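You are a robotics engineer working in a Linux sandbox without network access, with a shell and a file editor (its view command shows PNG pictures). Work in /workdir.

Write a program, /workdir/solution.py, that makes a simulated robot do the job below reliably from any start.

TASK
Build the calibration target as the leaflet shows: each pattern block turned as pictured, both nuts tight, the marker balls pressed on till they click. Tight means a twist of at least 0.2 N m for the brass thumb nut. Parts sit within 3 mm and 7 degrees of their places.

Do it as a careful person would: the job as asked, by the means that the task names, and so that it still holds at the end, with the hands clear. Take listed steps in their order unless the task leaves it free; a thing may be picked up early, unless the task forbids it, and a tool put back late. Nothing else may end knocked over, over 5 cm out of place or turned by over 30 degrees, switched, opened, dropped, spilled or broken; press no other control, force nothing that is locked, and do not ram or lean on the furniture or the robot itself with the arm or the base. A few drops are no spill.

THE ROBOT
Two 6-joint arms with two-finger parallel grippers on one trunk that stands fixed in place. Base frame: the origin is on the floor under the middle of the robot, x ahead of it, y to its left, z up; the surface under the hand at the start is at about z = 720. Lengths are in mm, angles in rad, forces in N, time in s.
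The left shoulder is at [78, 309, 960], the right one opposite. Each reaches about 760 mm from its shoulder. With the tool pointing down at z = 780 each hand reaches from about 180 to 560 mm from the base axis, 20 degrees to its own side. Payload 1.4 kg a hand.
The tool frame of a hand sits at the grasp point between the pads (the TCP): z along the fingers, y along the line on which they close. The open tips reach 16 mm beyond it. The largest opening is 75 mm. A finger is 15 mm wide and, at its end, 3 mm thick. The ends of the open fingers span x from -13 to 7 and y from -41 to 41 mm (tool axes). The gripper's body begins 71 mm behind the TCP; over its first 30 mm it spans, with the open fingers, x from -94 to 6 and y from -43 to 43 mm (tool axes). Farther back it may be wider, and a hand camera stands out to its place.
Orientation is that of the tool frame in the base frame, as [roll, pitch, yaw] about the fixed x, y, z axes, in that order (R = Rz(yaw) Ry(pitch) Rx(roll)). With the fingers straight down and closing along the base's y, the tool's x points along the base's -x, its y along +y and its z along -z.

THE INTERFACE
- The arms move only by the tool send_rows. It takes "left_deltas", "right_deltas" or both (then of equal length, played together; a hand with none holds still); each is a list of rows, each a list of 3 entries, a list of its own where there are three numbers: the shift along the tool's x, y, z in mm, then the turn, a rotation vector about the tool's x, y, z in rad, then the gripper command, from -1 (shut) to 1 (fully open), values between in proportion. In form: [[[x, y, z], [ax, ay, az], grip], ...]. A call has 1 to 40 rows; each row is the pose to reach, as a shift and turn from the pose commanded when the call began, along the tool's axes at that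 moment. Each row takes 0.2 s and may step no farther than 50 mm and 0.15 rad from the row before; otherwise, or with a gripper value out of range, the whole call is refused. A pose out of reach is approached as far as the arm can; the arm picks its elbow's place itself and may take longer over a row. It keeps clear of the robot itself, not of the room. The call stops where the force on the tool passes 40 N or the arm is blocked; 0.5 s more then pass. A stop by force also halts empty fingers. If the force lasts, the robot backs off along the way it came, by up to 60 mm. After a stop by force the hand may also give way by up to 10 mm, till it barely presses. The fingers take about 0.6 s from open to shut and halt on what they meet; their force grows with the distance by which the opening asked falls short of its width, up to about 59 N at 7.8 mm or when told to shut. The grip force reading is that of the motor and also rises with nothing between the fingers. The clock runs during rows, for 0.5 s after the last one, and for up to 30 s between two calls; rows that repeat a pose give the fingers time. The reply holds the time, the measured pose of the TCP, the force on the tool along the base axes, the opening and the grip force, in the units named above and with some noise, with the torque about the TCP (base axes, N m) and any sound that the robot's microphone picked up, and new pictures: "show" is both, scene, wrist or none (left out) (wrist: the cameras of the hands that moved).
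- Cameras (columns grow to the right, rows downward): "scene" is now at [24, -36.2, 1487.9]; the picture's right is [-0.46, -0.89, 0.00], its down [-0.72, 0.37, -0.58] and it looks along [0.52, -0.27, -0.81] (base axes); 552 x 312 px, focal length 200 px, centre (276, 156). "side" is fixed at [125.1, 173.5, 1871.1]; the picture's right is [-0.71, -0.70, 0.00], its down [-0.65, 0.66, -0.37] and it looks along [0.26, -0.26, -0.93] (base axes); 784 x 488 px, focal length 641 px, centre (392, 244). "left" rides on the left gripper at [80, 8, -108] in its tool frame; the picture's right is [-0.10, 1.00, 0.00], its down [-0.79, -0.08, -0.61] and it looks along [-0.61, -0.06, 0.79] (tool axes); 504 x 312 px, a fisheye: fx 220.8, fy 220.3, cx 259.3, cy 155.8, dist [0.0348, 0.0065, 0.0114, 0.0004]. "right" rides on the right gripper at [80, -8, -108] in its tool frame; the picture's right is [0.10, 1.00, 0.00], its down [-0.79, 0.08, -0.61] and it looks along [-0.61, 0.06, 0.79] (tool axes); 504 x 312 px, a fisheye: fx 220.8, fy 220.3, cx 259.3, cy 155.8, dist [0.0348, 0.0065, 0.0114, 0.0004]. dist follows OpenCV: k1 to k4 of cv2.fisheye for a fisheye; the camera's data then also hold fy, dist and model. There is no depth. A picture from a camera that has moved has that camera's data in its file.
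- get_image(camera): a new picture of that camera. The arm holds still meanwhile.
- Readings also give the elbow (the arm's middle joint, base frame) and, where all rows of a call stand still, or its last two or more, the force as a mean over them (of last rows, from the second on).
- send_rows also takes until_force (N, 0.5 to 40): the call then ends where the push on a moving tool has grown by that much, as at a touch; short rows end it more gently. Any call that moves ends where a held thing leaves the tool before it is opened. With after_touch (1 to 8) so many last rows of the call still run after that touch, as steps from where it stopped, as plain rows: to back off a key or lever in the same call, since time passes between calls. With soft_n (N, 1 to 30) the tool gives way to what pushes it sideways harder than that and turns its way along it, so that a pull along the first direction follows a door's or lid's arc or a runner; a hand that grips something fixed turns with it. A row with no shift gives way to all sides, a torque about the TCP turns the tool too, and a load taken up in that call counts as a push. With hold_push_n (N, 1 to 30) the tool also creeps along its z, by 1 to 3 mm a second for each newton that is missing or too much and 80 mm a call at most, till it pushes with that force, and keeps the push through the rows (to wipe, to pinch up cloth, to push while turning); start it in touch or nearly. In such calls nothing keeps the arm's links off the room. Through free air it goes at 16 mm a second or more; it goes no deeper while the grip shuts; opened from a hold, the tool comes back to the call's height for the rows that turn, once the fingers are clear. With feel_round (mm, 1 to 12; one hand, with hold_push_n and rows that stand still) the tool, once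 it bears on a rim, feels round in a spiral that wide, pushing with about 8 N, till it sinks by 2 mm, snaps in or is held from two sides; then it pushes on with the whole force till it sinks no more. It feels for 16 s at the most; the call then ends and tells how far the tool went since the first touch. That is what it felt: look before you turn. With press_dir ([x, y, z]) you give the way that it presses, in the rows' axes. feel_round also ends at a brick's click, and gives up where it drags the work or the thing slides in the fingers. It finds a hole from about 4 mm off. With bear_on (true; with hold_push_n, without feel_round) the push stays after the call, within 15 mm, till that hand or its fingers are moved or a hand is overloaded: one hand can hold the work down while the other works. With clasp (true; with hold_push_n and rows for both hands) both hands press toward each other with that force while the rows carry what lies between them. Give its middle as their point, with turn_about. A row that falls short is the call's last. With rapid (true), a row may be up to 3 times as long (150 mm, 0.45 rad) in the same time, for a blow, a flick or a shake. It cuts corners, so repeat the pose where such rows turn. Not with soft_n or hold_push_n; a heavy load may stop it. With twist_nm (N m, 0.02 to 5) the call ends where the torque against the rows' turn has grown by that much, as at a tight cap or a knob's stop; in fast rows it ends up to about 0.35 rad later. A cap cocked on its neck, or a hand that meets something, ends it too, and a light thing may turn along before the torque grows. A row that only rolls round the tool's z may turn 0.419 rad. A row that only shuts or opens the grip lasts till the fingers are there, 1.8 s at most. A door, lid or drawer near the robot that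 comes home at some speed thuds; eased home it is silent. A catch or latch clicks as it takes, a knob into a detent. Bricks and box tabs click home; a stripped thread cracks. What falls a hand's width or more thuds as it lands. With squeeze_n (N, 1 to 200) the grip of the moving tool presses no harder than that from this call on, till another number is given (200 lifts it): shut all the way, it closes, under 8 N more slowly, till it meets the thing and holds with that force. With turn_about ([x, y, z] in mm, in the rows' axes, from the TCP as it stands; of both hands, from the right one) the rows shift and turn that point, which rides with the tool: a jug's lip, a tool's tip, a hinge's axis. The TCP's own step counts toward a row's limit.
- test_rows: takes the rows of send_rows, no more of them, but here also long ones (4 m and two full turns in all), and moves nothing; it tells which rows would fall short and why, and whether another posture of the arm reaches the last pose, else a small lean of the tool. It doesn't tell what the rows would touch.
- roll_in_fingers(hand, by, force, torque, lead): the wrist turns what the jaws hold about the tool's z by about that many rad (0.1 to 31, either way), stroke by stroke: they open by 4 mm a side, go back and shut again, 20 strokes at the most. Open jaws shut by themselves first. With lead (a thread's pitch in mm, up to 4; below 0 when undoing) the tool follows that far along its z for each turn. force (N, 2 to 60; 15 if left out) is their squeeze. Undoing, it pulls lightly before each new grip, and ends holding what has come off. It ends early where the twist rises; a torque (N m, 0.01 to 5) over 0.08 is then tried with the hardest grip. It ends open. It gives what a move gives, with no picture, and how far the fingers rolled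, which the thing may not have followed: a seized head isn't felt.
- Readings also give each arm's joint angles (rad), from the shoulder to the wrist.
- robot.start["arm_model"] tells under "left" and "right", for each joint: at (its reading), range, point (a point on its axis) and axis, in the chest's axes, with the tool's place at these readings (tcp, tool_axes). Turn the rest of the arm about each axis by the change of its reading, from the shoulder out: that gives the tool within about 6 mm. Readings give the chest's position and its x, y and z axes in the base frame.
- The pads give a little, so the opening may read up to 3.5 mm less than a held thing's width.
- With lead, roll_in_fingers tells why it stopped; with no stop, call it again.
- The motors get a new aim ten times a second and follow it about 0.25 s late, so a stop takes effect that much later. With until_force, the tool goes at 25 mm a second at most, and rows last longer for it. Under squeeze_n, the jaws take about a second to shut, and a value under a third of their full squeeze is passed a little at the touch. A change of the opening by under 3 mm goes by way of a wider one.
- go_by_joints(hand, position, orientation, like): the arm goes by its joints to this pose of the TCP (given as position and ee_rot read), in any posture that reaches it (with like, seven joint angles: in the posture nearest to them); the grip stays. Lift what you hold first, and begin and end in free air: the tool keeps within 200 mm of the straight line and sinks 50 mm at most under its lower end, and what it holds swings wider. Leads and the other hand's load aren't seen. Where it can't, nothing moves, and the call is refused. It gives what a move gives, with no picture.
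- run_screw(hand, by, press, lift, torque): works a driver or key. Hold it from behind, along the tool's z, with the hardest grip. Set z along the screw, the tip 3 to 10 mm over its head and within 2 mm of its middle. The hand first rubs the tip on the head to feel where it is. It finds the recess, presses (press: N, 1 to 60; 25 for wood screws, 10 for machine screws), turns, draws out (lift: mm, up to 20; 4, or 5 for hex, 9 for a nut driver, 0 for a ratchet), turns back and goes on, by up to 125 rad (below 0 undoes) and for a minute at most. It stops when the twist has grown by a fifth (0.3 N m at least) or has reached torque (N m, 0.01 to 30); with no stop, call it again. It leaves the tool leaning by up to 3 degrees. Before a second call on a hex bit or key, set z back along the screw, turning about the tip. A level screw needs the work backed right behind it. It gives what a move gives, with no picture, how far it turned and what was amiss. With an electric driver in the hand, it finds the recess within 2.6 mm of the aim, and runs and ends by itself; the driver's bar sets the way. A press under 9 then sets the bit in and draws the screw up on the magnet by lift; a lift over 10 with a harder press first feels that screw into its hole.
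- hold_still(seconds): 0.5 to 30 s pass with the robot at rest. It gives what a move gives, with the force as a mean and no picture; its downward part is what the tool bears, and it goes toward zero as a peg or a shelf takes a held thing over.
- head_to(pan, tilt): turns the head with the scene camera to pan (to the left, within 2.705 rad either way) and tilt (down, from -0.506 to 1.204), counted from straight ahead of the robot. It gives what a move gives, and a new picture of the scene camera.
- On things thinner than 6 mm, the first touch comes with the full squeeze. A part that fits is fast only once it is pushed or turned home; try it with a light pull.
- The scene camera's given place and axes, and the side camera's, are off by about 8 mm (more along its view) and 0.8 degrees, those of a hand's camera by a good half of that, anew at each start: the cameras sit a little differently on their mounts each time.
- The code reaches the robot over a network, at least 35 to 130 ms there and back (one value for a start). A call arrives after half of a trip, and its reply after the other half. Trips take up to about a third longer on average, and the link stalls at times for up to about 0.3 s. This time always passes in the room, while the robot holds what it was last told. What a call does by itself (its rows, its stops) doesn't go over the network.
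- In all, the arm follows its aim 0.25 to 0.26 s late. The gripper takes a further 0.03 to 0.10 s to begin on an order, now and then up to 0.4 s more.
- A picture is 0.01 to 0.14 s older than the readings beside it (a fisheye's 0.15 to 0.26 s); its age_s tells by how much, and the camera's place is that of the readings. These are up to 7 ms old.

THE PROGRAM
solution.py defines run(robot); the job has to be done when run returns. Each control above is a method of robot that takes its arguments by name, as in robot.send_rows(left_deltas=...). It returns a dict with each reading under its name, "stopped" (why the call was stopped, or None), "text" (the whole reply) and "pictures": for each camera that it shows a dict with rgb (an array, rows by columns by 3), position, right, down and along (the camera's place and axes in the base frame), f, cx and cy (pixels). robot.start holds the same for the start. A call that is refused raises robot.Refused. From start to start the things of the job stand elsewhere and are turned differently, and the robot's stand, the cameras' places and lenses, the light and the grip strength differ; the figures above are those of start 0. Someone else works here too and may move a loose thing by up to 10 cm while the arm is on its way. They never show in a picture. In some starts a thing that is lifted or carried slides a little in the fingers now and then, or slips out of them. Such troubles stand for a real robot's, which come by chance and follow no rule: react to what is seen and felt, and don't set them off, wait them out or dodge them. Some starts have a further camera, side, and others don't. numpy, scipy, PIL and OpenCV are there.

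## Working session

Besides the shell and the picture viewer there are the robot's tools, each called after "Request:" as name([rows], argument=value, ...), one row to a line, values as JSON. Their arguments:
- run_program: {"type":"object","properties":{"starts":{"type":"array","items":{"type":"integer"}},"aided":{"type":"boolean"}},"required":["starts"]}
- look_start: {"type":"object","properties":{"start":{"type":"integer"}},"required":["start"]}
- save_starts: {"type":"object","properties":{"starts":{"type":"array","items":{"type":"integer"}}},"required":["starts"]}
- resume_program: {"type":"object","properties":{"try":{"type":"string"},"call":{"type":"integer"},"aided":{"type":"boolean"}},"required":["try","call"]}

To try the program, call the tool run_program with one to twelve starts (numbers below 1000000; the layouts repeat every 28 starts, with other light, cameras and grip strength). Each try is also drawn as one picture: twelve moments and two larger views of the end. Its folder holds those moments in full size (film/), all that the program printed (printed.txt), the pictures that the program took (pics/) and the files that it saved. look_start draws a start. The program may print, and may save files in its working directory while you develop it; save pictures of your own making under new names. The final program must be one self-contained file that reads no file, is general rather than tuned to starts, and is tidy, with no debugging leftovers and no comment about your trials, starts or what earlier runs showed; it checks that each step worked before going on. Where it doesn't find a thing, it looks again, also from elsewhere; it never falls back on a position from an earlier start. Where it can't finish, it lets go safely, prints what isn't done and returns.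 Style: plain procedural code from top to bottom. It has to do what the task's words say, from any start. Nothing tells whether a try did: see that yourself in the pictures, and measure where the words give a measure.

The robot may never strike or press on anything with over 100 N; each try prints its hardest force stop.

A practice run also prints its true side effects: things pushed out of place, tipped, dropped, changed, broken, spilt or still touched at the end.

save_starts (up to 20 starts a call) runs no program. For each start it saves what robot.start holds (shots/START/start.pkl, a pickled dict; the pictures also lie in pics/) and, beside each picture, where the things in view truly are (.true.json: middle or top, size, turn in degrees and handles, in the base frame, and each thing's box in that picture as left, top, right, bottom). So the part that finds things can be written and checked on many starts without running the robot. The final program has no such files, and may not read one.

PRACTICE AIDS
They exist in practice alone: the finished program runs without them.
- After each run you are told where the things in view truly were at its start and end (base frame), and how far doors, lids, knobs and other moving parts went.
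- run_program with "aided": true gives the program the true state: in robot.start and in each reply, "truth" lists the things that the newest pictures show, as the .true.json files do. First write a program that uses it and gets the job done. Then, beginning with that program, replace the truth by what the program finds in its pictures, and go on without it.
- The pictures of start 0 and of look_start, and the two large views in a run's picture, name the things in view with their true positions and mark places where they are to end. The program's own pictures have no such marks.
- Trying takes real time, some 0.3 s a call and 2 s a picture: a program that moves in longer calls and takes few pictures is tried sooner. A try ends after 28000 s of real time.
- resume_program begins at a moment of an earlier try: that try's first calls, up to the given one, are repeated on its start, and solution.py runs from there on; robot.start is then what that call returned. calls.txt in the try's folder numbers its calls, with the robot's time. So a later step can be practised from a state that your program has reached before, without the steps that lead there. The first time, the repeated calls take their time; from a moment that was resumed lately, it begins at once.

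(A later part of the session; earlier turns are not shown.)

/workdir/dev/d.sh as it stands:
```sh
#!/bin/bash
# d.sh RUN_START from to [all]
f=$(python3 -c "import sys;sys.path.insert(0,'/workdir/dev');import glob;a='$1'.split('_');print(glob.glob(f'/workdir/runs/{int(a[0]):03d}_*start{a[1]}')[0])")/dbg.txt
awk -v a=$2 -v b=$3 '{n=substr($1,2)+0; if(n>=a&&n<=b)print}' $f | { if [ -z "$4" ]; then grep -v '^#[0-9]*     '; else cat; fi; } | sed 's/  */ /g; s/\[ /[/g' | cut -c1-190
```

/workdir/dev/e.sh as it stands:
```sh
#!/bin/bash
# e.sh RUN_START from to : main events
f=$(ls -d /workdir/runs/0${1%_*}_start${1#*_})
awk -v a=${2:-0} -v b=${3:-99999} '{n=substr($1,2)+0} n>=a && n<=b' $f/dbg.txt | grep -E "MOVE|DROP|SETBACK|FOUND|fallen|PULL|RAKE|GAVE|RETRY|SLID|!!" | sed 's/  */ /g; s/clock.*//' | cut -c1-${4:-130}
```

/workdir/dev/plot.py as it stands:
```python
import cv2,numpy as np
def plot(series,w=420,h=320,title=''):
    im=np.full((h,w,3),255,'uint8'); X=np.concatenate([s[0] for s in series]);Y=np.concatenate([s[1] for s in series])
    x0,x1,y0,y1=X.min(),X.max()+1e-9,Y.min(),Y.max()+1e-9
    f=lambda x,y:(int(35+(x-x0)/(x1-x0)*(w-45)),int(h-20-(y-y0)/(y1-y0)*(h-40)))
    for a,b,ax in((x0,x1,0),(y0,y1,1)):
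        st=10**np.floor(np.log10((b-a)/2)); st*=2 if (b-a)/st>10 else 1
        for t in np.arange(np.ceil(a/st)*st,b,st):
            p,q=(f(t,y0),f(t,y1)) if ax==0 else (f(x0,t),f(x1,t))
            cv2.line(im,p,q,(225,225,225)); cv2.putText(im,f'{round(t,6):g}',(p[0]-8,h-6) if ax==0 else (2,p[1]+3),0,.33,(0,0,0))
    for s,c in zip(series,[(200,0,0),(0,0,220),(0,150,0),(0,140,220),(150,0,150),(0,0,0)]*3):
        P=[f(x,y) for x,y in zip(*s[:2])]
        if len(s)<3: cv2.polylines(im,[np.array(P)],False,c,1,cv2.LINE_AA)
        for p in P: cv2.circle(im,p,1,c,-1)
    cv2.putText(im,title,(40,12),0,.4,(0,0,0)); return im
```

View /workdir/runs/033_start210/film.png

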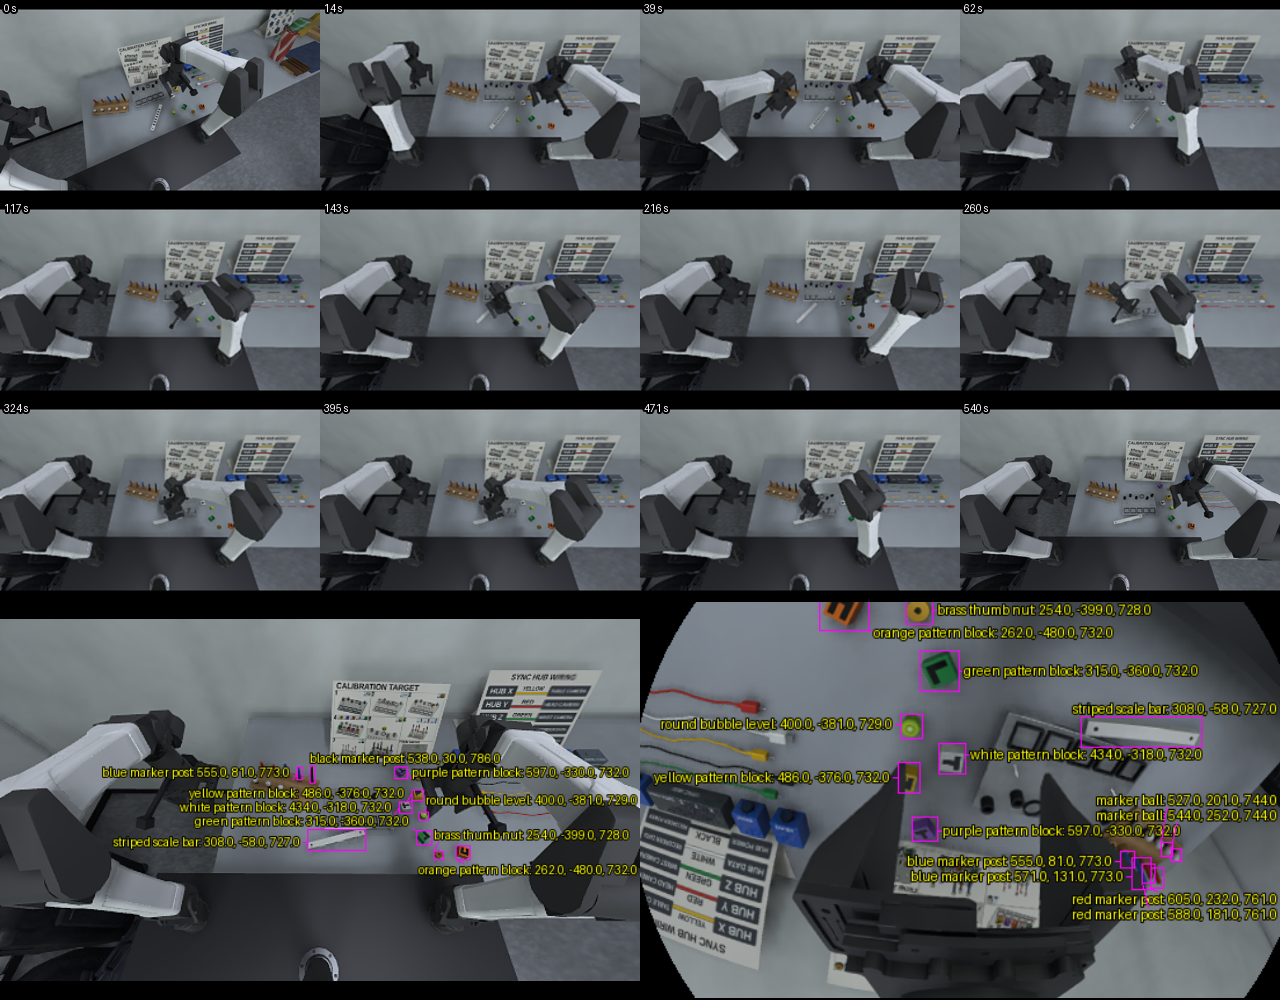

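```bash
cd /workdir && for d in runs/0*; do if [ -f $d/dbg.txt ] && ! grep -q DROP $d/dbg.txt; then awk -v d=$d '/MOVE/{n++; m=$0} /left the tool|slipped out|SLID/{print d, "move", n, substr(m,1,40), "::", substr($0,1,110)}' $d/dbg.txt; fi; done | sed 's/  */ /g' | cut -c1-190; dev/d.sh 33_210 36 50 a
```

```text
runs/025_start1 move 16 #743 MOVE post blue left 0.83 tilt 34 [5 :: #759 SLID
runs/025_start1 move 17 #781 MOVE post blue left 0.34 tilt 17 [4 :: #802 SLID
runs/025_start1 move 17 #781 MOVE post blue left 0.34 tilt 17 [4 :: #811 SLID
runs/025_start24 move 10 #555 MOVE block purple right 0.57 tilt 2 :: #668 SLID
runs/025_start24 move 12 #724 MOVE level lime right 0.35 tilt 17 :: #738 SETBACK the level has slipped out
runs/025_start26 move 15 #661 MOVE post red left 0.78 tilt 34 [52 :: #678 SLID
runs/025_start26 move 17 #735 MOVE post blue left 1.12 tilt 41 [5 :: #758 SLID
runs/025_start26 move 17 #735 MOVE post blue left 1.12 tilt 41 [5 :: #760 SLID
runs/025_start26 move 17 #735 MOVE post blue left 1.12 tilt 41 [5 :: #769 SLID
runs/025_start26 move 17 #735 MOVE post blue left 1.12 tilt 41 [5 :: #866 SLID
runs/027_start12 move 11 #582 MOVE block purple right 0.11 tilt 1 :: #615 SLID
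runs/027_start12 move 14 #711 MOVE post blue left 1.04 tilt 41 [4 :: #735 SLID
runs/027_start22 move 6 #293 MOVE nut brass right 0.09 tilt 16 [ :: #426 !! stopped in row 18 (right hand): the held thing left the tool; the commanded pose is now the measured o
runs/027_start3 move 39 #1276 MOVE post blue left 0.56 tilt 33 [ :: #1287 SLID
runs/027_start8 move 13 #623 MOVE level lime right 0.76 tilt 41 :: #643 SLID
runs/030_start119 move 4 #112 MOVE nut brass right 0.2 tilt 25 [ :: #131 SLID 0.78/36 0.96/45 [ 0.9 -0.2 -0.7 -1. 3.1 0.4]
runs/030_start121 move 21 #964 MOVE post blue left 0.37 tilt 25 [5 :: #985 SLID 0.34/17 0.51/33 [ 1. 0.2 -0.8 -0.4 7.8 0.2]
runs/030_start130 move 2 #39 MOVE bar white right 0.33 tilt 16 [4 :: #49 !! stopped in row 20 (right hand): the held thing left the tool; the commanded pose is now the measured on
runs/030_start130 move 12 #494 MOVE block purple right 0.17 tilt 1 :: #507 !! stopped in row 6 (right hand): the held thing left the tool; the commanded pose is now the measured on
runs/033_start201 move 14 #619 MOVE post red left 0.89 tilt 41 [48 :: #631 SLID 0.82/62 0.97/71 [ 2.1 -0.1 0.2 -0.2 -2.2 0.1]
runs/033_start203 move 4 #134 MOVE nut brass right 0.25 tilt 25 [ :: #264 !! stopped in row 18 (left hand): the held thing left the tool; the commanded pose is now the measured on
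runs/033_start204 move 13 #547 MOVE level lime right 0.81 tilt 41 :: #651 SLID 0.82/60 0.99/69 [ 0.4 -0.3 -0.4 -0. -4.5 0. ]
runs/033_start205 move 4 #131 MOVE nut brass right 0.41 tilt 33 [ :: #256 !! stopped in row 17 (left hand): the held thing left the tool; the commanded pose is now the measured on
runs/033_start207 move 3 #68 MOVE level lime right 0.28 tilt 16 [ :: #79 SLID 0.82/46 0.98/56 [ -0.6 0.2 -1.3 -0.2 -10.5 -0.1]
runs/033_start210 move 1 #36 MOVE bar white right 0.29 tilt 16 [ :: #48 !! stopped in row 10 (right hand): the held thing left the tool; the commanded pose is now the measured on
#36 plate 1.00/627 [530.8 -161.7 710.8 -0.4 2.9 -2.5] 
#36 plate 0.99/589 [548.9 -147.9 722.7 0.2 -0.1 -0.6] 
#36 plate 0.98/548 [552.1 -148.8 719.7 0. 0.2 -0.5] 
#36 plate 0.98/489 [555.2 -152.1 718.7 -0.1 0.3 -0.3] 
#36 plate 0.93/457 [539.6 -153.2 716. 1. -1.5 -2.7] 
#36 plate 0.91/439 [547.5 -147.9 721.9 -0.6 -0.4 0.1] 
#36 plate 0.90/312 [545.8 -146.5 719.6 0. -0. 0.6] 
#36 plate 0.99/357 [549.9 -141.4 720. 0.3 -0.1 1. ] 
#36 plate 0.98/187 [549.4 -140.2 720.8 0.4 -0.3 0.7] 
#36 plate 0.94/164 [548.8 -146.5 721. -0.2 -0.5 0.5] 
#36 plate 0.98/198 [543.3 -144.9 712.1 0.3 0.5 0.7] 
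#36 plate 1.00/191 [546.6 -142.2 720.4 0.4 0.3 0.7] 
#36 rack 0.88/205 [542. 148.1 720.1 0.1 0. -17.7] 
#36 rack 0.91/205 [543.5 147.2 721.5 -0. 0.2 -17.2] 
#36 rack 0.75/170 [543.4 149.6 720.4 -0.3 0.1 -17.4] 
#36 rack 0.84/199 [542.6 148.6 719.1 -0.4 0.4 -17.3] 
#36 rack 0.84/184 [543. 149.3 720.8 0.2 0.3 -17.3] 
#36 rack 0.79/114 [542.7 149.3 719.6 -0.2 0.3 -17.3] 
#36 rack 0.91/191 [539.4 150.5 718. 0.2 0.4 -17.5] 
#36 rack 0.81/125 [542.9 148.7 721. 0. -0.1 -17.2] 
#36 rack 0.93/116 [541.2 144.4 721.2 -0.3 0.1 -17.3] 
#36 rack 0.74/87 [540.5 150.3 720.6 0. -0. -17. ] 
#36 rack 0.78/97 [540.9 147.8 716.7 -0.3 0.1 -17. ] 
#36 rack 0.91/89 [539.1 150.6 718.2 0.1 0.3 -17. ] 
#36 post 0.75/54 [-0.1 -0.4 0. -0. 0. -0. ]
#36 post 0.76/50 [-0.5 -0.2 0. 0. -0. -0. ]
#36 post 0.82/54 [0.4 -1. 0. 0. 0. 0. ]
#36 post 0.86/55 [0.1 -0.6 0. 0. 0. 0. ]
#36 post 0.70/35 [0. -0.4 0. 0. 0. -0. ]
#36 post 0.61/28 [-0.6 -0.2 0. 0. -0. -0. ]
#36 post 0.70/31 [0.4 -0.7 0. 0. 0. 0. ]
#36 post 0.77/33 [0.1 -0.4 0. 0. 0. -0. ]
#36 post 0.94/90 [1. -1.1 0.2 0. 0. -0. ]
#36 post 0.93/84 [-0.4 -0.9 0.1 0. -0. -0. ]
#36 post 0.95/84 [0.9 -0.8 0.1 0.1 0. 0. ]
#36 post 1.00/88 [0.4 -0.5 0. 0.1 0. -0. ]
#36 post 0.70/35 [0. -0.4 0. 0. 0. -0. ]
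#36 post 0.61/28 [-0.6 -0.2 0. 0. -0. -0. ]
#36 post 0.70/31 [0.4 -0.7 0. 0. 0. 0. ]
#36 post 0.77/33 [0.1 -0.4 0. 0. 0. -0. ]
#36 post 0.75/54 [-0.1 -0.4 0. -0. 0. -0. ]
#36 post 0.76/50 [-0.5 -0.2 0. 0. -0. -0. ]
#36 post 0.82/54 [0.4 -1. 0. 0. 0. 0. ]
#36 post 0.86/55 [0.1 -0.6 0. 0. 0. 0. ]
#36 post 0.86/64 [-0.7 -0.5 0. 0. -0. -0. ]
#36 post 0.90/66 [0.9 -0.8 0.1 0. 0. 0. ]
#36 post 0.92/54 [0.2 -0.3 0. 0. 0. 0. ]
#36 post 0.92/55 [0.3 -0.7 -0. 0. 0. -0. ]
#36 post 0.24/12 [-0.5 -0.3 0. 0. -0. -0. ]
#36 post 0.08/4 [0.1 0.6 -0. -0. -0. -0. ]
#36 post 0.21/8 [0.1 -0.4 0. 0. 0. -0. ]
#36 post 0.00/0 [0. -0.1 -0. 0. 0. -0. ]
#36 post 0.55/57 [-0.5 -0.3 0. -0. 0. -0. ]
#36 post 0.56/56 [-0.1 -0.5 -0. 0. -0. 0. ]
#36 post 0.61/51 [0.1 -0.4 -0. 0. 0. -0. ]
#36 post 0.66/52 [0.4 -0.7 -0. 0. 0. 0. ]
#36 post 0.24/12 [-0.5 -0.3 0. 0. -0. -0. ]
#36 post 0.08/4 [0.1 0.6 -0. -0. -0. -0. ]
#36 post 0.21/8 [0.1 -0.4 0. 0. 0. -0. ]
#36 post 0.00/0 [0. -0.1 -0. 0. 0. -0. ]
#36 post 0.86/64 [-0.7 -0.5 0. 0. -0. -0. ]
#36 post 0.90/66 [0.9 -0.8 0.1 0. 0. 0. ]
#36 post 0.92/54 [0.2 -0.3 0. 0. 0. 0. ]
#36 post 0.92/55 [0.3 -0.7 -0. 0. 0. -0. ]
#36 post 0.91/62 [1. -0.5 0.1 0. 0. 0. ]
#36 post 0.88/50 [-0.9 -0.9 0. -0. 0. -0. ]
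#36 post 0.93/51 [0.3 -0.1 0. 0. 0. 0. ]
#36 post 1.00/29 [0.3 -0.3 -0. 0. 0. 0. ]
#36 post 0.11/5 [-0.1 0.6 -0. -0. -0. -0. ]
#36 post 0.35/13 [-0.6 -0.5 0. 0. -0. -0. ]
#36 post 0.38/14 [0.2 -0.4 0. 0. 0. -0. ]
#36 post 0.20/6 [0.3 -0.5 -0. 0. 0. -0. ]
#36 post 0.58/54 [0.1 -0.6 -0. 0. 0. 0. ]
#36 post 0.61/46 [-0.8 -0.7 -0. 0. -0. -0. ]
#36 post 0.64/47 [0.1 -0.2 -0. 0. 0. -0. ]
#36 post 0.97/30 [0.4 -0.5 -0. 0. 0. 0. ]
#36 post 0.11/5 [-0.1 0.6 -0. -0. -0. -0. ]
#36 post 0.35/13 [-0.6 -0.5 0. 0. -0. -0. ]
#36 post 0.38/14 [0.2 -0.4 0. 0. 0. -0. ]
#36 post 0.20/6 [0.3 -0.5 -0. 0. 0. -0. ]
#36 post 0.91/62 [1. -0.5 0.1 0. 0. 0. ]
#36 post 0.88/50 [-0.9 -0.9 0. -0. 0. -0. ]
#36 post 0.93/51 [0.3 -0.1 0. 0. 0. 0. ]
#36 post 1.00/29 [0.3 -0.3 -0. 0. 0. 0. ]
#36 post 0.00/0 [-0. 0. 0. -0. -0. 0.]
#36 post 0.00/0 [0. -0.1 0. 0. 0. 0. ]
#36 post 0.00/0 [-0. 0. 0. -0. -0. 0.]
#36 post 0.00/0 [-0. 0. 0. -0. 0. 0.]
#36 post 0.73/32 [0.8 -0.2 0.1 0. 0. 0. ]
#36 post 0.92/33 [0.4 0.3 0. -0. 0. 0. ]
#36 post 0.82/28 [0. 0. 0. 0. 0. -0.]
#36 post 0.76/26 [-0.8 -1.8 0. 0. -0. -0. ]
#36 post 0.27/24 [0.2 -0.6 -0. 0. 0. 0. ]
#36 post 0.62/30 [-0.1 0.2 -0. 0. -0. 0. ]
#36 post 0.36/23 [0. -0.1 -0. 0. 0. -0. ]
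#36 post 0.34/23 [-1. -1.4 -0. 0. -0. -0. ]
#36 post 0.73/32 [0.8 -0.2 0.1 0. 0. 0. ]
#36 post 0.92/33 [0.4 0.3 0. -0. 0. 0. ]
#36 post 0.82/28 [0. 0. 0. 0. 0. -0.]
#36 post 0.76/26 [-0.8 -1.8 0. 0. -0. -0. ]
#36 post 0.00/0 [-0. 0. 0. -0. -0. 0.]
#36 post 0.00/0 [0. -0.1 0. 0. 0. 0. ]
#36 post 0.00/0 [-0. 0. 0. -0. -0. 0.]
#36 post 0.00/0 [-0. 0. 0. -0. 0. 0.]
#36 post 0.00/0 [0. 0. -0. -0. 0. 0.]
#36 post 0.00/0 [-0. 0. 0. -0. -0. 0.]
#36 post 0.00/0 [0. 0. 0. 0. 0. 0.]
#36 post 0.02/1 [0. -0.1 -0. 0. 0. -0. ]
#36 post 0.83/35 [-0.6 -1. -0. -0. -0. 0. ]
#36 post 0.79/31 [0.6 -0.2 0. -0. 0. 0. ]
#36 post 0.77/27 [-0.3 0.2 -0. 0. -0. 0. ]
#36 post 0.87/27 [-0. 0. -0. 0. 0. -0.]
#36 post 0.27/23 [-0.3 -0.9 -0. 0. -0. 0. ]
#36 post 0.35/27 [0.3 -0.5 -0. 0. 0. 0. ]
#36 post 0.36/23 [-0. 0.2 -0. -0. -0. 0. ]
#36 post 0.40/23 [0. -0. 0. -0. -0. -0.]
#36 post 0.83/35 [-0.6 -1. -0. -0. -0. 0. ]
#36 post 0.79/31 [0.6 -0.2 0. -0. 0. 0. ]
#36 post 0.77/27 [-0.3 0.2 -0. 0. -0. 0. ]
#36 post 0.87/27 [-0. 0. -0. 0. 0. -0.]
#36 post 0.00/0 [0. 0. -0. -0. 0. 0.]
#36 post 0.00/0 [-0. 0. 0. -0. -0. 0.]
#36 post 0.00/0 [0. 0. 0. 0. 0. 0.]
#36 post 0.02/1 [0. -0.1 -0. 0. 0. -0. ]
#36 rack [[32.0, 28.0, 38.0, 28.0, 32.0], [36.0, 5.0, 24.0, 5.0, 36.0], [37.0, 10.0, 28.0, 10.0, 37.0], [0.0, 32.0, 16.0, 32.0, 0.0], [0.0, 33.0, 14.0, 33.0, 0.0]]
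#36 bar 0.66/228 [2.6 4.1 2.1 -0. -0.2 0.3]
#36 bar 0.92/261 [0.9 1.1 1.4 0.4 0.1 0.5]
#36 bar 0.54/190 [2.9 3.7 0.2 0. -0. 0.4]
#36 bar 0.68/212 [0.1 0.9 0.3 0.2 -0.1 0.5]
#36 bar 0.54/192 [1.8 3.2 0.3 0. -0.1 0.4]
#36 bar 0.69/199 [-1.1 0.7 -0.1 0.1 -0.1 0.5]
#36 search bar white [0.31, 0.18, 0.17] [328.9 -136.9 720. 0. 0. 50.7]
#36 block 1.00/78 [0.1 0.7 -0.6 -0.1 -0. -0.1]
#36 block 1.00/24 [2.6 -2.3 0.2 0. 0. 1.9]
#36 block 0.16/10 [2. -5. 0.7 0. 0. 4.1]
#36 block 0.33/8 [-8.3 -3.4 0.2 -0. -0. 0.7]
#36 block 0.00/0 [0. 0. 0. 0. 0. 0.]
#36 block 0.26/9 [0.1 2.1 -0.5 -0. -0. -0.7]
#36 search block green [0.43] [324.1 -359.3 720. -0. -0. -142.2]
#36 block 1.00/82 [0.7 -1.4 -0.6 -0. 0. 2.7]
#36 block 1.00/19 [3.3 -6.7 1.6 0. 0. 2.3]
#36 block 0.34/28 [0.5 -3.4 0.2 -0. 0. 3.2]
#36 block 1.00/20 [-0.1 -14.5 3.7 0. 0. 2.4]
#36 block 0.25/13 [-2.4 1.6 -0.3 -0. -0. 2.5]
#36 block 0.20/9 [-4.2 -2.1 -0.4 -0. -0. 0.5]
#36 search block orange [0.29, 0.13] [272.7 -481.4 720. 0. 0. 70.8]
#36 block 1.00/74 [0.4 -1.3 -0.5 -0. 0. 8.8]
#36 block 1.00/64 [1.2 -0.7 -0.3 -0. 0. 8.3]
#36 block 0.27/17 [-1.6 0.1 -0.3 0. 0. -4.6]
#36 block 0.20/9 [-2.6 -1.1 -0.2 -0. -0. -0.6]
#36 block 0.16/13 [5.3 -5.4 0.4 0. 0. -1.3]
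#36 block 0.13/9 [4.5 -4.9 0.3 0. 0. 0.6]
#36 search block purple [0.38] [604.4 -323.3 720. 0. 0. -51.5]
#36 block 1.00/76 [-0.8 -1. -0.6 0. -0.1 -0.2]
#36 block 1.00/48 [-0.3 -0.8 -0.7 -0. -0. 0.4]
#36 block 0.19/12 [-0.9 3.4 -0.2 -0. -0. 4. ]
#36 block 0.15/7 [1.3 2.3 -0.1 -0. 0. 0.5]
#36 block 0.10/7 [-0.5 -2.7 0.3 0. -0. 0.2]
#36 block 0.18/8 [-1.9 -2.7 0. 0. 0. 0.8]
#36 search block yellow [0.46] [495.2 -371. 720. 0. 0. 176.9]
#36 block 1.00/61 [-0.4 0.2 -0.4 0. 0. 6.4]
#36 block 0.86/53 [2.4 2.6 -0.5 -0. -0. 6.2]
#36 block 0.32/11 [7.4 -7.6 1.9 0. 0. -2.2]
#36 block 0.40/7 [-0.2 -7.5 2.4 0. 0. 0.1]
#36 block 0.17/8 [-3.8 4.7 -1.1 -0. -0. -2.6]
#36 block 0.17/4 [-1. -0.4 -0.1 -0. -0. -0.1]
#36 search block white [0.45] [441.6 -313.8 720. 0. 0. -81.2]
#36 level 0.93/25 [-0.4 -0.7 -0.2 -0. -0. -0. ]
#36 level 1.00/18 [1.4 -5.3 0.8 -0. -0. 0. ]
#36 level 0.00/0 [0.1 0.1 0. -0. 0. 0. ]
#36 level 0.28/5 [1.1 -5. 0.3 0. -0. 0. ]
#36 level 0.00/0 [0.1 -0. 0. -0. -0. 0. ]
#36 level 0.23/3 [-2.4 -3. 0.2 0. -0. -0. ]
#36 search level lime [0.65] [315.4 -269.3 720. 0. 0. 0. ]
#36 nut 1.00/37 [-0.4 -1. -0.1 -0. -0. 0. ]
#36 nut 0.88/15 [2.3 -4.9 0.9 0. 0. 0. ]
#36 nut 1.00/37 [1.2 -3.1 -0.2 -0. 0. 0. ]
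#36 nut 0.90/27 [1.1 -1.2 -0. 0. -0. -0. ]
#36 nut 0.30/9 [4.5 -7.9 1. 0. 0. 0. ]
#36 nut 0.33/8 [-1.6 -5.9 0.4 0. 0. 0. ]
#36 search nut brass [0.65, 0.55] [263.6 -399. 720. 0. 0. 0. ]
#36 nut 1.00/37 [1.2 -3.1 -0.2 -0. 0. 0. ]
#36 nut 0.90/27 [1.1 -1.2 -0. 0. -0. -0. ]
#36 nut 0.30/9 [4.5 -7.9 1. 0. 0. 0. ]
#36 nut 0.33/8 [-1.6 -5.9 0.4 0. 0. 0. ]
#36 nut 0.36/9 [-1.7 -5.6 0.3 0. 0. 0. ]
#36 nut 0.40/8 [7. -2.2 1.4 -0. 0. 0. ]
#36 search nut brass [0.55] [577.2 -391.1 720. 0. 0. 0. ]
#36 MOVE bar white right 0.29 tilt 16 [328.9 -136.9 50.7] -> [285. -126.4 720. ] clock 74.1 cpu 53
#38 plate 0.96/342 [547.9 -140.7 722.2 0.3 -0.3 1. ] 
#38 bar 0.99/331 [0.4 1.4 0.1 0. 0. -0.3]
#38 bar 0.89/269 [-0. -0. -0. -0. -0. -0.]
#38 bar 0.71/259 [0.1 -0.1 -0. -0. -0. 0. ]
#38 bar 0.99/331 [-0. 0. 0.1 0. 0. 0. ]
#38 level 1.00/48 [-0.4 4.3 -0.5 -0. -0. -0. ]
#40 plate 0.97/208 [545.7 -139.8 719.9 0.1 0.2 1.2] 
#40 bar 0.99/341 [-1.1 0.8 -0.1 0. 0.1 0.1]
#40 bar 0.80/284 [-0. 0. 0. 0. 0. 0.]
#40 bar 0.66/246 [-0. 0. 0. -0. 0. 0.]
#42 plate 1.00/53 [545.7 -139.8 719.5 0. 0. 1.4] 
#42 bar 1.00/364 [-0.7 -0.4 0.4 0. 0. 0.1]
#42 grip miss [-0.3 2. 2. ]
#44 plate 1.00/68 [545.4 -139.6 719.4 0.2 0.1 1.2] 
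#44 bar 1.00/365 [-0.8 -0.2 0.2 -0. 0.1 0.1]
#44 grip miss [0.3 0.6 -1.1]
#46 plate 1.00/68 [545.4 -139.6 719.2 0.1 0.1 1.3] 
#46 bar 0.99/345 [-1.1 -0. 0.3 -0.3 0.1 0.1]
#46 gripped 21.2 [-0. 0. 0.8 0. 0. -0. ]
#48 !! stopped in row 10 (right hand): the held thing left the tool; the commanded pose is now the measured one
#49 RELAX True [0.1 0. -0.1 0. 0. -0. ]
#49 SETBACK the right arm was stopped
```

```bash
cd /workdir && for s in 201 202 203 204 205; do echo == $s; dev/e.sh 33_$s | grep -v MOVE; done
```

```text
== 201
#71 PULL [587.2 -93.2 720. 0. 0. 0.9] [425. -60. 720. 0. 0. 0.3]
#417 RETRY block [ 0.7 0. -0. ]
#455 SETBACK the block doesn't sit right
#462 fallen block 3810/0 3663/0 2920/179 [386. -65. 745.1]
#462 FOUND block [386. -65.1 734. 0. 0. 0.4] off 0.9
#537 RETRY level [-0.9 -0.5 -0. ]
#550 RETRY level [-1.3 -0.8 -0. ]
#631 SLID 0.82/62 0.97/71 [ 2.1 -0.1 0.2 -0.2 -2.2 0.1]
#747 !! heard: snap
#770 !! heard: snap
#791 !! heard: snap
#820 !! heard: snap
#842 !! heard: snap
== 202
#84 PULL [652.1 -75.4 720. 0. 0. 1.6] [425. -30. 720. 0. 0. 1.4]
#97 PULL [452.6 -41.2 720. 0. 0. -3.1] [425. -30. 720. 0. 0. 1.4]
#266 SETBACK the brass nut has moved
#569 RETRY level [ 0.2 0.7 -0. ]
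#580 RETRY level [ 0.2 0.7 -0. ]
#593 RETRY level [ 0.2 0.7 -0. ]
#604 RETRY level [ 0.2 0.7 -0. ]
#615 RETRY level [ 0.2 0.7 -0. ]
#626 RETRY level [ 0.2 0.7 -0. ]
#639 RETRY level [ 0.2 0.7 -0. ]
#650 RETRY level [ 0.2 0.7 -0. ]
#651 SETBACK the level doesn't go in
#830 !! heard: snap
#852 !! heard: snap
#899 !! heard: snap
#924 !! heard: snap
#950 !! heard: snap
== 203
#52 PULL [539. -88.7 720. 0. 0. 1.2] [425. -60. 720. 0. 0. 0.7]
#106 RETRY bar [-0. -0. -0.]
#119 RETRY bar [-0. -0.2 -0. ]
#264 !! stopped in row 18 (left hand): the held thing left the tool; the commanded pose is now the measured one
#265 SETBACK the hand was stopped
#650 RETRY post [-0.4 0.4 -0. ]
#763 !! heard: snap
#787 !! heard: snap
#810 !! heard: snap
#833 !! heard: snap
#855 !! heard: snap
== 204
#38 SETBACK a part has moved
#89 PULL [586.5 -38.9 720. 0. 0. 1.3] [425. -30. 720. 0. 0. 1.]
#103 PULL [449.2 -32.9 720. 0. 0. -1. ] [425. -30. 720. 0. 0. 1.]
#568 RETRY level [ 0.2 0.7 -0. ]
#581 RETRY level [ 0.3 1.2 -0. ]
#592 RETRY level [ 0.3 1.2 -0. ]
#603 RETRY level [ 0.4 1.4 -0. ]
#612 RETRY level [ 0.4 1.4 -0. ]
#627 RETRY level [ 0.4 1.4 -0. ]
#638 RETRY level [ 0.4 1.4 -0. ]
#647 RETRY level [ 0.4 1.4 -0. ]
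#648 SETBACK the level doesn't go in
#651 SLID 0.82/60 0.99/69 [ 0.4 -0.3 -0.4 -0. -4.5 0. ]
#837 !! heard: snap
#860 !! heard: snap
#876 SETBACK the plate doesn't show where it was
#923 !! heard: snap
#946 !! heard: snap
#970 !! heard: snap
== 205
#73 PULL [647.3 -1.9 720. 0. 0. -0. ] [425. 0. 720. 0. 0. -0.6]
#87 PULL [467.1 -3.7 720. 0. 0. -2.3] [425. 0. 720. 0. 0. -0.6]
#256 !! stopped in row 17 (left hand): the held thing left the tool; the commanded pose is now the measured one
#257 SETBACK the hand was stopped
#275 RAKE nut right -0.7255283346709127 [ 783.2 -369.8 720. 0. 0. 0. ] [-117.5 -24.3 -0. ] [-0.1 1.6 0.7 -0.3 0.3 1.6]
#457 SETBACK the white block has moved
#464 FOUND block [ 563.8 -332.7 720. -0. -0. -174.9] off 416.5
#486 RAKE block right -2.3278429336889146 [ 736.1 -275. 720. 0. 0. 151.2] [-115.9 31.2 -0. ] [ 0. 1.3 1.1 -0.3 -0.2 -1.7]
#590 RAKE level right -2.413213913595106 [ 729.8 -177.1 720. 0. 0. 0. ] [-106.4 -55.6 -0. ] [ 0.2 1.4 1.1 -0.5 0.3 1.6]
#630 RETRY level [ 0.4 0.2 -0. ]
#639 RETRY level [ 1.1 0.6 -0. ]
#654 RETRY level [ 1.3 0.7 -0. ]
#669 RETRY level [-1.5 -0.8 -0. ]
#826 !! heard: snap
#850 !! heard: snap
#870 !! heard: snap
#890 !! heard: snap
#912 !! heard: snap
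```

```bash
cd /workdir && dev/d.sh 33_202 545 605 | cut -c1-120; echo; dev/d.sh 33_202 651 700 | cut -c1-120
```

```text
#546 at [-0.6 0.3 -0.3 0.1 0.3 0.4] [-1. -1. 3.] 
#550 sits 0.88/96 [-0.1 0.2 -0.9 -0.3 0.8 0.2]
#550 MOVE level lime right 0.77 tilt 41 [688.4 -326.1 -0. ] -> [490.1 -66.7 734.2] clock 1228.1 cpu 122
#556 grip miss [-1.1 1.4 -1.2]
#558 gripped 24.3 [1.9 -0.1 -0.2 -0. -0.3 0.2]
#563 at [-0.5 0.8 10.1 -0.2 0.3 0.3] [0. -1. 2.] 
#565 at [-0.3 0.5 8. -0.4 0.2 0.3] [-1. -1. 4.] 
#567 at [-0.1 0.3 7.7 -0.2 0.3 0.2] [-3. -3. 8.] 
#569 at [0.3 -0.3 7.2 -0.3 0.2 0.1] [-6. -5. 10.] 
#569 RETRY level [0.2 0.7 -0. ]
#572 at [-2. 1.7 8.7 -0.2 0.6 0.4] [-1. -2. 1.] 
#574 at [0.5 1.2 10.4 0.3 0.3 0.3] [-0. 1. 2.] 
#576 at [4.3 3.7 8.5 0.9 -0.6 0.3] [-1. -0. 4.] 
#578 at [6.3 6. 8.4 1.4 -1.2 0.4] [-2. -1. 6.] 
#580 at [8.2 8.3 8.4 1.9 -1.7 0.4] [-4. -2. 8.] 
#580 RETRY level [0.2 0.7 -0. ]
#583 at [-1.6 0.6 8.4 -0.7 0.8 0.3] [-1. -1. 2.] 
#585 at [1.1 2.6 10.5 0.6 0.4 0.4] [1. 0. 1.] 
#587 at [-0.1 1.6 9.5 -0.3 0.3 0.4] [1. -1. 2.] 
#589 at [2.9 3.7 8.7 0.3 -0.4 0.5] [-0. -1. 2.] 
#591 at [5.6 6.4 8.6 1.1 -1.2 0.7] [-1. -1. 4.] 
#593 at [7.4 8.6 8.5 1.5 -1.9 0.8] [-4. -2. 8.] 
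#593 RETRY level [0.2 0.7 -0. ]
#596 at [-1.6 0.6 8.5 -0.6 0.9 0.3] [-2. -2. 2.] 
#598 at [-0.8 1.2 8.6 -0.1 0.5 0.3] [-0. -1. 2.] 
#600 at [2.9 3.6 8.6 0.7 -0.3 0.4] [-2. -1. 2.] 
#602 at [5.3 6.3 8.5 1.3 -1. 0.5] [-1. -1. 4.] 
#604 at [7.5 8.8 8.3 1.8 -1.7 0.7] [-3. -1. 7.] 
#604 RETRY level [0.2 0.7 -0. ]

#651 SETBACK the level doesn't go in
#659 MOVE level lime right 0.18 tilt 25 [414.1 -321. 45.2] -> [489.2 -67.4 733. ] clock 1386.5 cpu 135
#665 grip miss [1.4 0.3 0.6]
#667 gripped 24.3 [-0.5 0.1 -0.6 -0.1 -0.6 0.1]
#672 at [-0.1 1.1 9.9 -0.6 0.7 0.3] [0. -1. 2.] 
#674 at [0.2 -0.1 10.6 0.3 0.3 0.2] [1. 0. 2.] 
#676 at [-0.1 0.5 0.6 0.4 0.5 0.3] [-0. -1. 3.] 
#680 sits 1.00/42 [-0.1 0.1 0.4 0.3 -0.9 -0. ]
#680 MOVE post blue left 1.03 tilt 41 [582.7 201.2 -2.1] -> [489.4 -144.4 734.4] clock 1418.8 cpu 138
#687 grip miss [0.4 1.9 1.3]
#689 gripped 10.8 [-0.5 0. -0.9 0.2 0.3 -0.1]
#695 at [-2.6 -0.5 22. 0.3 0.1 -0. ] [-3. 3. 1.] 
#697 at [-0. 1.1 24.7 0.1 0.3 0. ] [-1. 1. 1.] 
#699 at [0.1 0.3 18.3 -0. 0.6 -0. ] [-2. 1. 2.] 
```

```bash
cd /workdir && dev/d.sh 33_204 547 593 | cut -c1-120; echo; dev/d.sh 33_205 605 690 | cut -c1-120; cat dev/hv.py | head -30
```

```text
#547 sits 0.96/108 [-0.1 -0.1 -1.7 0.1 1.4 0.1]
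#547 MOVE level lime right 0.81 tilt 41 [682.7 -375.8 -0. ] -> [495.8 -62.4 734.4] clock 1239.5 cpu 134
#553 grip miss [2.5 1.7 5. ]
#555 grip miss [0.7 1.5 -1.8]
#557 gripped 24.3 [1. 0.2 -0.1 0.1 -0.7 0.3]
#562 at [-0.3 -0.1 11.4 -0.4 0.7 0. ] [0. -0. -0.] 
#564 at [0.1 -0. 7.2 -0.6 0.8 0. ] [-2. -2. 4.] 
#566 at [0.1 -0.2 7. -0.7 0.7 -0. ] [-2. -2. 6.] 
#568 at [0.2 -0.3 6.8 -0.6 0.7 -0. ] [-3. -3. 10.] 
#568 RETRY level [0.2 0.7 -0. ]
#571 at [-1.1 1.8 9.6 -0.1 0.2 0.4] [-0. 0. 2.] 
#573 at [0.3 2.2 10.1 0.1 -0.2 0.1] [-0. 0. 2.] 
#575 at [0.2 -0.1 7.6 -0.4 -0.1 0.2] [1. -0. 0.] 
#577 at [0.2 -0. 7.2 -0.3 -0.2 0.2] [-1. -2. 4.] 
#579 at [0.3 -0.2 7. -0.4 -0.2 0.2] [-3. -3. 6.] 
#581 at [0.3 -0.3 6.8 -0.3 -0. 0.2] [-4. -4. 8.] 
#581 RETRY level [0.3 1.2 -0. ]
#584 at [-1.4 2.1 8.6 -0.2 0.4 0.2] [-1. 0. 2.] 
#586 at [0.5 1.3 9. -0.2 0.2 0.3] [-0. -1. 2.] 
#588 at [2.9 3.3 8.6 0.4 -0.5 0.3] [-1. -2. 3.] 
#590 at [5.2 6.5 8.5 1.1 -1.1 0.5] [-3. -1. 6.] 
#592 at [7.2 8.7 8.4 1.7 -1.5 0.5] [-3. -2. 6.] 
#592 RETRY level [0.3 1.2 -0. ]

#609 grip miss [2.3 1.9 2.4]
#611 grip miss [-1.6 -1.6 -3.2]
#613 grip miss [-1.2 0.3 -2.4]
#615 gripped 24.4 [0.8 -0.1 -0.4 -0.4 -0. 0.2]
#620 at [1.2 0. 9.7 -0.4 0.5 0.1] [-0. 0. 1.] 
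#622 at [-2.1 -1.3 8.9 -0.6 0.8 0.3] [-1. -1. 0.] 
#624 at [1.1 -0.1 10.2 -0.2 -0.2 -0.1] [-0. -0. 1.] 
#626 at [-0.2 0.2 7.9 -0.6 -0.2 0. ] [-3. -2. 4.] 
#628 at [-0.3 0.1 7.6 -0.7 -0.1 0. ] [-4. -4. 6.] 
#630 at [-0.4 -0.2 7.3 -0.6 -0.1 0. ] [-5. -4. 9.] 
#630 RETRY level [0.4 0.2 -0. ]
#633 at [1. -0.3 8.5 -0.4 -0.2 0.1] [0. -1. 0.] 
#635 at [1. -0.3 8.2 -0.4 -0.1 0.1] [-0. -0. 4.] 
#637 at [0.8 -0.3 8.1 -0.6 -0.2 0.1] [-4. -3. 8.] 
#639 at [0.7 -0.3 7.9 -0.5 -0.2 0.1] [-5. -3. 9.] 
#639 RETRY level [1.1 0.6 -0. ]
#642 at [3.1 -0.2 8.5 0.1 0.1 -0.1] [0. -1. 1.] 
#644 at [-0.7 -0.5 9.2 -0.8 0.8 -0. ] [-0. -2. 1.] 
#646 at [2.3 2.1 11.5 0.1 -0.3 -0. ] [-1. -1. 1.] 
#648 at [1. -0.9 10.6 -0.3 0.4 -0.1] [0. 1. 1.] 
#650 at [0.9 -0.8 8. -0.5 0.4 -0.1] [-4. -2. 5.] 
#652 at [0.7 -0.7 7.9 -0.6 0.4 -0.1] [-6. -2. 8.] 
#654 at [0.5 -0.7 7.7 -0.8 0.3 -0.1] [-7. -4. 10.] 
#654 RETRY level [1.3 0.7 -0. ]
#657 at [0.9 -0.7 8. -0.3 0.6 -0.2] [-3. -2. 1.] 
#659 at [0.6 -1.4 8.1 -0.7 0.6 0. ] [-2. -2. 2.] 
#661 at [3.4 1.7 11.5 -0.3 -0.3 0.1] [-0. -0. 2.] 
#663 at [0.8 -0.1 8.5 -0.7 0.7 0.2] [-1. -1. 2.] 
#665 at [0.9 -0.1 8.3 -0.6 0.7 0.2] [-2. -2. 4.] 
#667 at [0.7 -0.3 8. -0.8 0.6 0.1] [-4. -3. 8.] 
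#669 at [0.6 -0.4 7.9 -0.8 0.6 0.1] [-4. -3. 9.] 
#669 RETRY level [-1.5 -0.8 -0. ]
#672 at [-0.7 -1.2 10.3 -0.4 0.6 0.1] [0. -0. 1.] 
#674 at [-0.9 -0.9 1.6 -0.4 0.6 0.1] [0. -1. 3.] 
#676 at [-0.8 -0.9 1.5 -0.5 0.5 0.1] [-0. -1. 4.] 
#678 at [-0.8 -0.9 1.5 -0.5 0.5 0.1] [-2. -2. 8.] 
#682 sits 0.96/45 [0.1 -0.1 0.3 0.9 -0.8 0. ]
#682 MOVE post blue left 0.9 tilt 41 [531.2 287.1 22.7] -> [500.4 -113.8 734.2] clock 1484.5 cpu 117
#689 grip miss [1.8 1.7 0. ]
"""hv.py cols w sc RUN:n ... held part close-ups with believed edges"""
exec(open('dev/lib.py').read())
ims=[]; w,sc=int(sys.argv[2]),int(sys.argv[3])
for a in sys.argv[4:]:
    run,n=a.split(':'); v=state(run,int(n)); arm=v.arm; t=arm.load
    for lm in (job.rack,job.plate): see_landmark(v,lm,False)
    if t:
        prior=arm.local@t.gripped; f=see_part(v,t,prior,HELD,pads_of(arm)); put(t,f.pose,arm); print(a,'%.2f/%d'%(f.share,f.count),show(inv(pads_of(arm))@f.pose))
    c=project(v,apply(inv(v.pose)@arm.local,[[0,0,22]]))[0].astype(int)
    im=overlay(v,[t for t in job.things if t.local is not None],sc)[max(c[1]-w,0)*sc:(c[1]+w)*sc,(c[0]-w)*sc:(c[0]+w)*sc].copy(); cv2.putText(im,a,(4,14),0,.5,(0,255,255)); ims.append(cv2.resize(im,(2*w*sc,2*w*sc)))
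cv2.imwrite('tmp/v.png',mont(ims,int(sys.argv[1])))
```

```bash
cd /workdir && cat dev/ins.py; cat dev/lib.py | head -70
```

```text
"""ins.py RUN.. : in-seat offsets along/across the sight line, landing heights"""
exec(open('dev/lib.py').read())
import re
from collections import defaultdict
vec=lambda l:np.array([float(x) for x in re.search(r'\[(.*?)\]',l)[1].split()])
def log(d):
    f=open(d+'/log.pkl','rb'); out=[]
    try:
        while 1: out.append(pickle.load(f))
    except EOFError: return out
E=defaultdict(list); LD=defaultdict(list); F=defaultdict(list)
for d in sorted(sum((glob.glob(f'runs/{int(a):03d}_*') for a in sys.argv[1:]),[])):
    G=log(d)
    for blk in re.split(r'\n(?=#\d+ (?:MOVE|PULL))',open(d+'/dbg.txt').read())[1:]:
        L=[l for l in blk.split('\n') if '   at [' in l or 'RETRY' in l or 'MOVE' in l]
        if len(L)<2: continue
        k,h=L[0].split()[2],L[0].split()[4]
        def rel(l):
            n=int(l.split()[0][1:]); T=reading(G[n-1]['r'],h); v=vec(l); tilt=np.degrees(np.arctan2(-T[2,0],-T[2,2]))
            return np.r_[rz(-heading_of(T))@v[:3],tilt]
        F[k].append(rel(L[1]))
        for a,b in zip(L,L[1:]):
            if 'RETRY' in b: LD[k].append(rel(a))
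        if 'SETBACK' not in blk and 'at [' in L[-1]: E[k].append((d[5:]+h[0],rel(L[-1])))
for k in E:
    A=np.array([e for _,e in E[k]]); print(k,len(A),'seat',np.median(A,0),A.std(0),'first',np.median(F[k],0)[:3],np.std(F[k],0)[:3])
    if LD[k]: print('    landings',len(LD[k]),np.median(LD[k],0),np.std(LD[k],0))
    if k in ('nut','level'): print('   ',*['%.1f,%.1f,%.1f,t%d;'%tuple(e) for _,e in E[k]])
import glob,sys,pickle
for f in sorted(glob.glob('/workdir/src/*.py')): exec(open(f).read())
sys.path.insert(0,'/workdir/dev')
from vw import load,mont,pics,folder
from plot import plot
np.set_printoptions(precision=2,suppress=True,linewidth=200)
def reading(r,h): return pose(Rotation.from_euler('xyz', r[h + '_ee_rot']).as_matrix(), r[h + '_position'])
def track(runs,h):
    L=load(runs[0])
    for r in runs[1:]: L=L+load(r)[1:]
    C=reading(L[0]['r'],h); out=[]
    for e in L[1:]:
        rows=e['kw'].get(h+'_deltas')
        if rows:
            Q=[backward(h,C@twist(r[0]+r[1])) for r in rows]; C=C@twist(rows[-1][0]+rows[-1][1])
            out.append((e['tag'],np.array(Q),backward(h,reading(e['r'],h)),e['r']))
    return out
def restore(name):
    vars(job).update(pickle.load(open(f'/workdir/tmp/ck_{name}.pkl', 'rb')))
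def views_of(run):
    L=load(run)
    for i,e in enumerate(L):
        if 'left_position' in e['r']: take_readings(e['r'])
        if e['name']=='get_image' and e['kw']['camera'] in SIDE:
            arm=job.arms[e['kw']['camera']]; v=make_view(e['r']['pictures'][arm.name]); v.arm,v.joints,v.gap=arm,arm.joints,arm.gap; locate(v); v.i=i; v.tag=e['tag']
            yield v
def upright(v,T,w=16,z0=-4,z1=44,k=6):
    """picture mapped on the vertical plane through T's origin that faces the camera"""
    eye=(inv(T)@v.pose)[:3,3]; u=np.cross(Z,eye); u/=norm(u)
    a,b=np.meshgrid(np.arange(-w,w,1/k)+.5/k,np.arange(z1,z0,-1/k)-.5/k)
    im=sample(v.image,project(v,apply(inv(v.pose)@T,a[...,None]*u+b[...,None]*Z)))
    im=np.clip(im[:,:,::-1]*1.3,0,255).astype('uint8').copy()
    for z in range(0,z1,5): y=int((z1-z)*k); cv2.line(im,(0,y),(int(w*k*(.7 if z%10==0 else .5)),y),(0,0,255))
    for z in range(0,z1,2): im[int((z1-z)*k),w*k]=(0,0,255)
    cv2.putText(im,f'{v.i} d{norm(eye):.0f} e{np.degrees(np.arcsin(eye[2]/norm(eye))):.0f} a{np.degrees(np.arctan2(eye[1],eye[0])):.0f}',(2,12),0,.4,(0,255,255)); return im

def show(T):
    v = untwist(T); return np.r_[v[:3], np.degrees(v[3:])].round(1)
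def overlay(view, things=None, sc=2):
    im = cv2.resize(np.clip(view.image[:, :, ::-1] * 1.3, 0, 255).astype('uint8'), None, fx=sc, fy=sc, interpolation=cv2.INTER_CUBIC)
    for t in (job.things if things is None else things):
        e = visible_edges(view, place_of(t), t.shapes, bodies_but(t))
        for u, v in (project(view, apply(inv(view.pose) @ place_of(t), e.P)) + .5) * sc - .5:
            cv2.circle(im, (int(round(u)), int(round(v))), 0, (0, 0, 255), -1)
    return im
import time
cv2.setNumThreads(1)
lay=pickle.load(open('/workdir/tmp/layouts.pkl','rb'))
def dbg(*a): pass
def marks(view, T, shapes, others=(), sc=5, w=55):
    """crop round a body with good (green) and bad (red) edge points"""
    e = visible_edges(view, T, shapes, list(others)); uv = project(view, apply(inv(view.pose) @ T, e.P))
    c = project(view, apply(inv(view.pose) @ T, [corners_of(shapes).mean(0)]))[0].astype(int)
    big = cv2.copyMakeBorder(view.image, 300, 300, 300, 300, 0)
    im = cv2.resize(np.clip(big[c[1]-w+300:c[1]+w+300, c[0]-w+300:c[0]+w+300, ::-1] * 1.3, 0, 255).astype('uint8'), None, fx=sc, fy=sc, interpolation=cv2.INTER_CUBIC)
    if len(uv):
        off, trust = find_edges(view, uv, e, 2)
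        for (u, v), o, t in zip((uv - c + w + .5) * sc - .5, off, trust):
            cv2.circle(im, (int(round(u)), int(round(v))), 1, (255, 0, 0) if t <= .3 else (0, 255, 0) if abs(o) < .8 else (0, 0, 255), -1)
    return im
def state(run, n, L={}):
    """the job as it stood just before picture n; returns that view"""
    if run not in L: L[run] = load(run)
    while L[run][n]['name'] != 'get_image': n -= 1
    e = L[run][n]; s = e['state']
    set_up(Record(start=L[run][0]['r'])); job.errors, job.doubt = s['errors'], s['doubt']
    for h in SIDE: job.arms[h].mount = s['mounts'][h]
    take_readings([x['r'] for x in L[run][:n + 1] if 'left_position' in x['r']][-1])
    for k, c, *_ in s['things']: new_thing(k, c)
    for t, (_, _, on, local, more) in zip(job.things, s['things']):
```

```bash
cd /workdir && export OMP_NUM_THREADS=1 && python3 dev/ins.py 30 33 && python3 dev/hv.py 3 45 5 33_202:556 33_202:563 33_202:569 33_202:580 33_205:672 33_205:678
```

```text
bar 15 seat [ 1.02 -0.11 -0.5  16.21] [0.49 0.46 0.24 3.  ] first [-1.87  1.2  27.7 ] [1.3  1.11 1.08]
    landings 2 [ 1.86  0.09 25.1  14.67] [0.66 0.16 0.3  0.06]
nut 28 seat [-0.41 -0.2   6.   22.21] [0.81 0.17 0.54 6.96] first [-1.42  0.35 15.25] [1.1  0.62 1.23]
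    landings 22 [-0.26 -0.1  12.05 25.94] [1.98 0.68 0.9  7.65]
    -1.1,-0.1,6.2,t25; -2.6,0.1,7.5,t22; -2.0,-0.6,6.8,t22; 0.0,-0.4,5.8,t14; -1.4,-0.4,6.5,t22; -0.5,0.0,6.2,t13; -1.0,-0.2,6.2,t26; -1.1,-0.4,6.5,t18; -0.9,-0.2,6.1,t24; -0.1,-0.3,5.6,t15; -0.6,0.0,6.0,t24; -0.2,-0.0,5.8,t15; -0.4,-0.2,5.7,t19; -1.2,-0.2,6.5,t20; -0.2,-0.0,6.0,t15; 0.2,-0.2,5.4,t23; -0.3,-0.3,6.2,t23; -1.1,-0.1,6.0,t39; -0.2,-0.1,5.9,t34; 0.2,-0.2,5.4,t17; -0.1,-0.1,5.7,t26; -0.5,-0.4,5.9,t17; 1.0,-0.1,4.8,t18; 0.3,-0.5,5.8,t36; -0.9,-0.1,6.1,t27; -1.7,-0.3,6.5,t35; 1.0,-0.1,4.8,t15; 0.0,-0.1,5.7,t16;
block 73 seat [ 0.02  0.27 -0.6  16.73] [0.6  0.32 0.69 5.55] first [-0.04  0.07 11.2 ] [1.28 1.35 1.  ]
    landings 4 [-0.55  0.38  7.75 24.16] [0.59 0.25 0.36 0.46]
level 15 seat [ 0.08  0.39  1.   24.18] [0.75 0.3  0.56 4.36] first [-0.2   0.11 10.1 ] [1.14 0.94 1.16]
    landings 29 [ 0.48 -0.63  7.9  37.86] [4.95 2.38 0.79 5.33]
    0.1,0.5,0.9,t22; -1.4,-0.1,1.5,t30; -0.7,0.4,1.1,t22; -0.7,0.4,1.0,t26; -0.5,-0.1,1.2,t23; -0.4,0.5,1.0,t24; 0.2,0.5,0.6,t19; 0.1,0.7,0.6,t22; 0.8,0.2,2.2,t22; -1.1,-0.4,1.5,t30; 0.8,-0.1,0.6,t33; 0.9,0.5,1.5,t25; 0.4,0.5,-0.4,t28; -1.1,0.3,1.3,t28; 0.7,0.4,0.9,t16;
post 81 seat [-0.04 -0.04 -0.9  26.63] [0.78 0.23 0.4  7.11] first [-0.77 -2.07 23.6 ] [1.19 0.82 1.59]
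    landings 9 [ 0.22  0.15 18.4  38.51] [0.31 0.25 0.62 9.22]
ball 74 seat [ 0.76  0.12 -0.25 30.53] [1.13 0.77 0.62 6.47] first [ 0.19 -1.89 10.7 ] [1.13 1.08 1.54]
    landings 1 [ 4.31  1.22  7.9  39.08] [0. 0. 0. 0.]
33_202:563 0.97/59 [ -1.8   0.1 -17.5   0.6   0.4  -0.1]
33_202:569 0.91/52 [ -1.8   0.  -17.5   0.4   0.5  -0.1]
33_202:580 0.92/58 [ -1.   -0.2 -17.8  -0.9  -2.   -0.1]
33_205:672 0.93/69 [ -1.2  -0.3 -16.6   0.1   0.8   0. ]
33_205:678 0.92/36 [ -1.1  -0.2 -16.6  -0.2   0.7   0. ]
```

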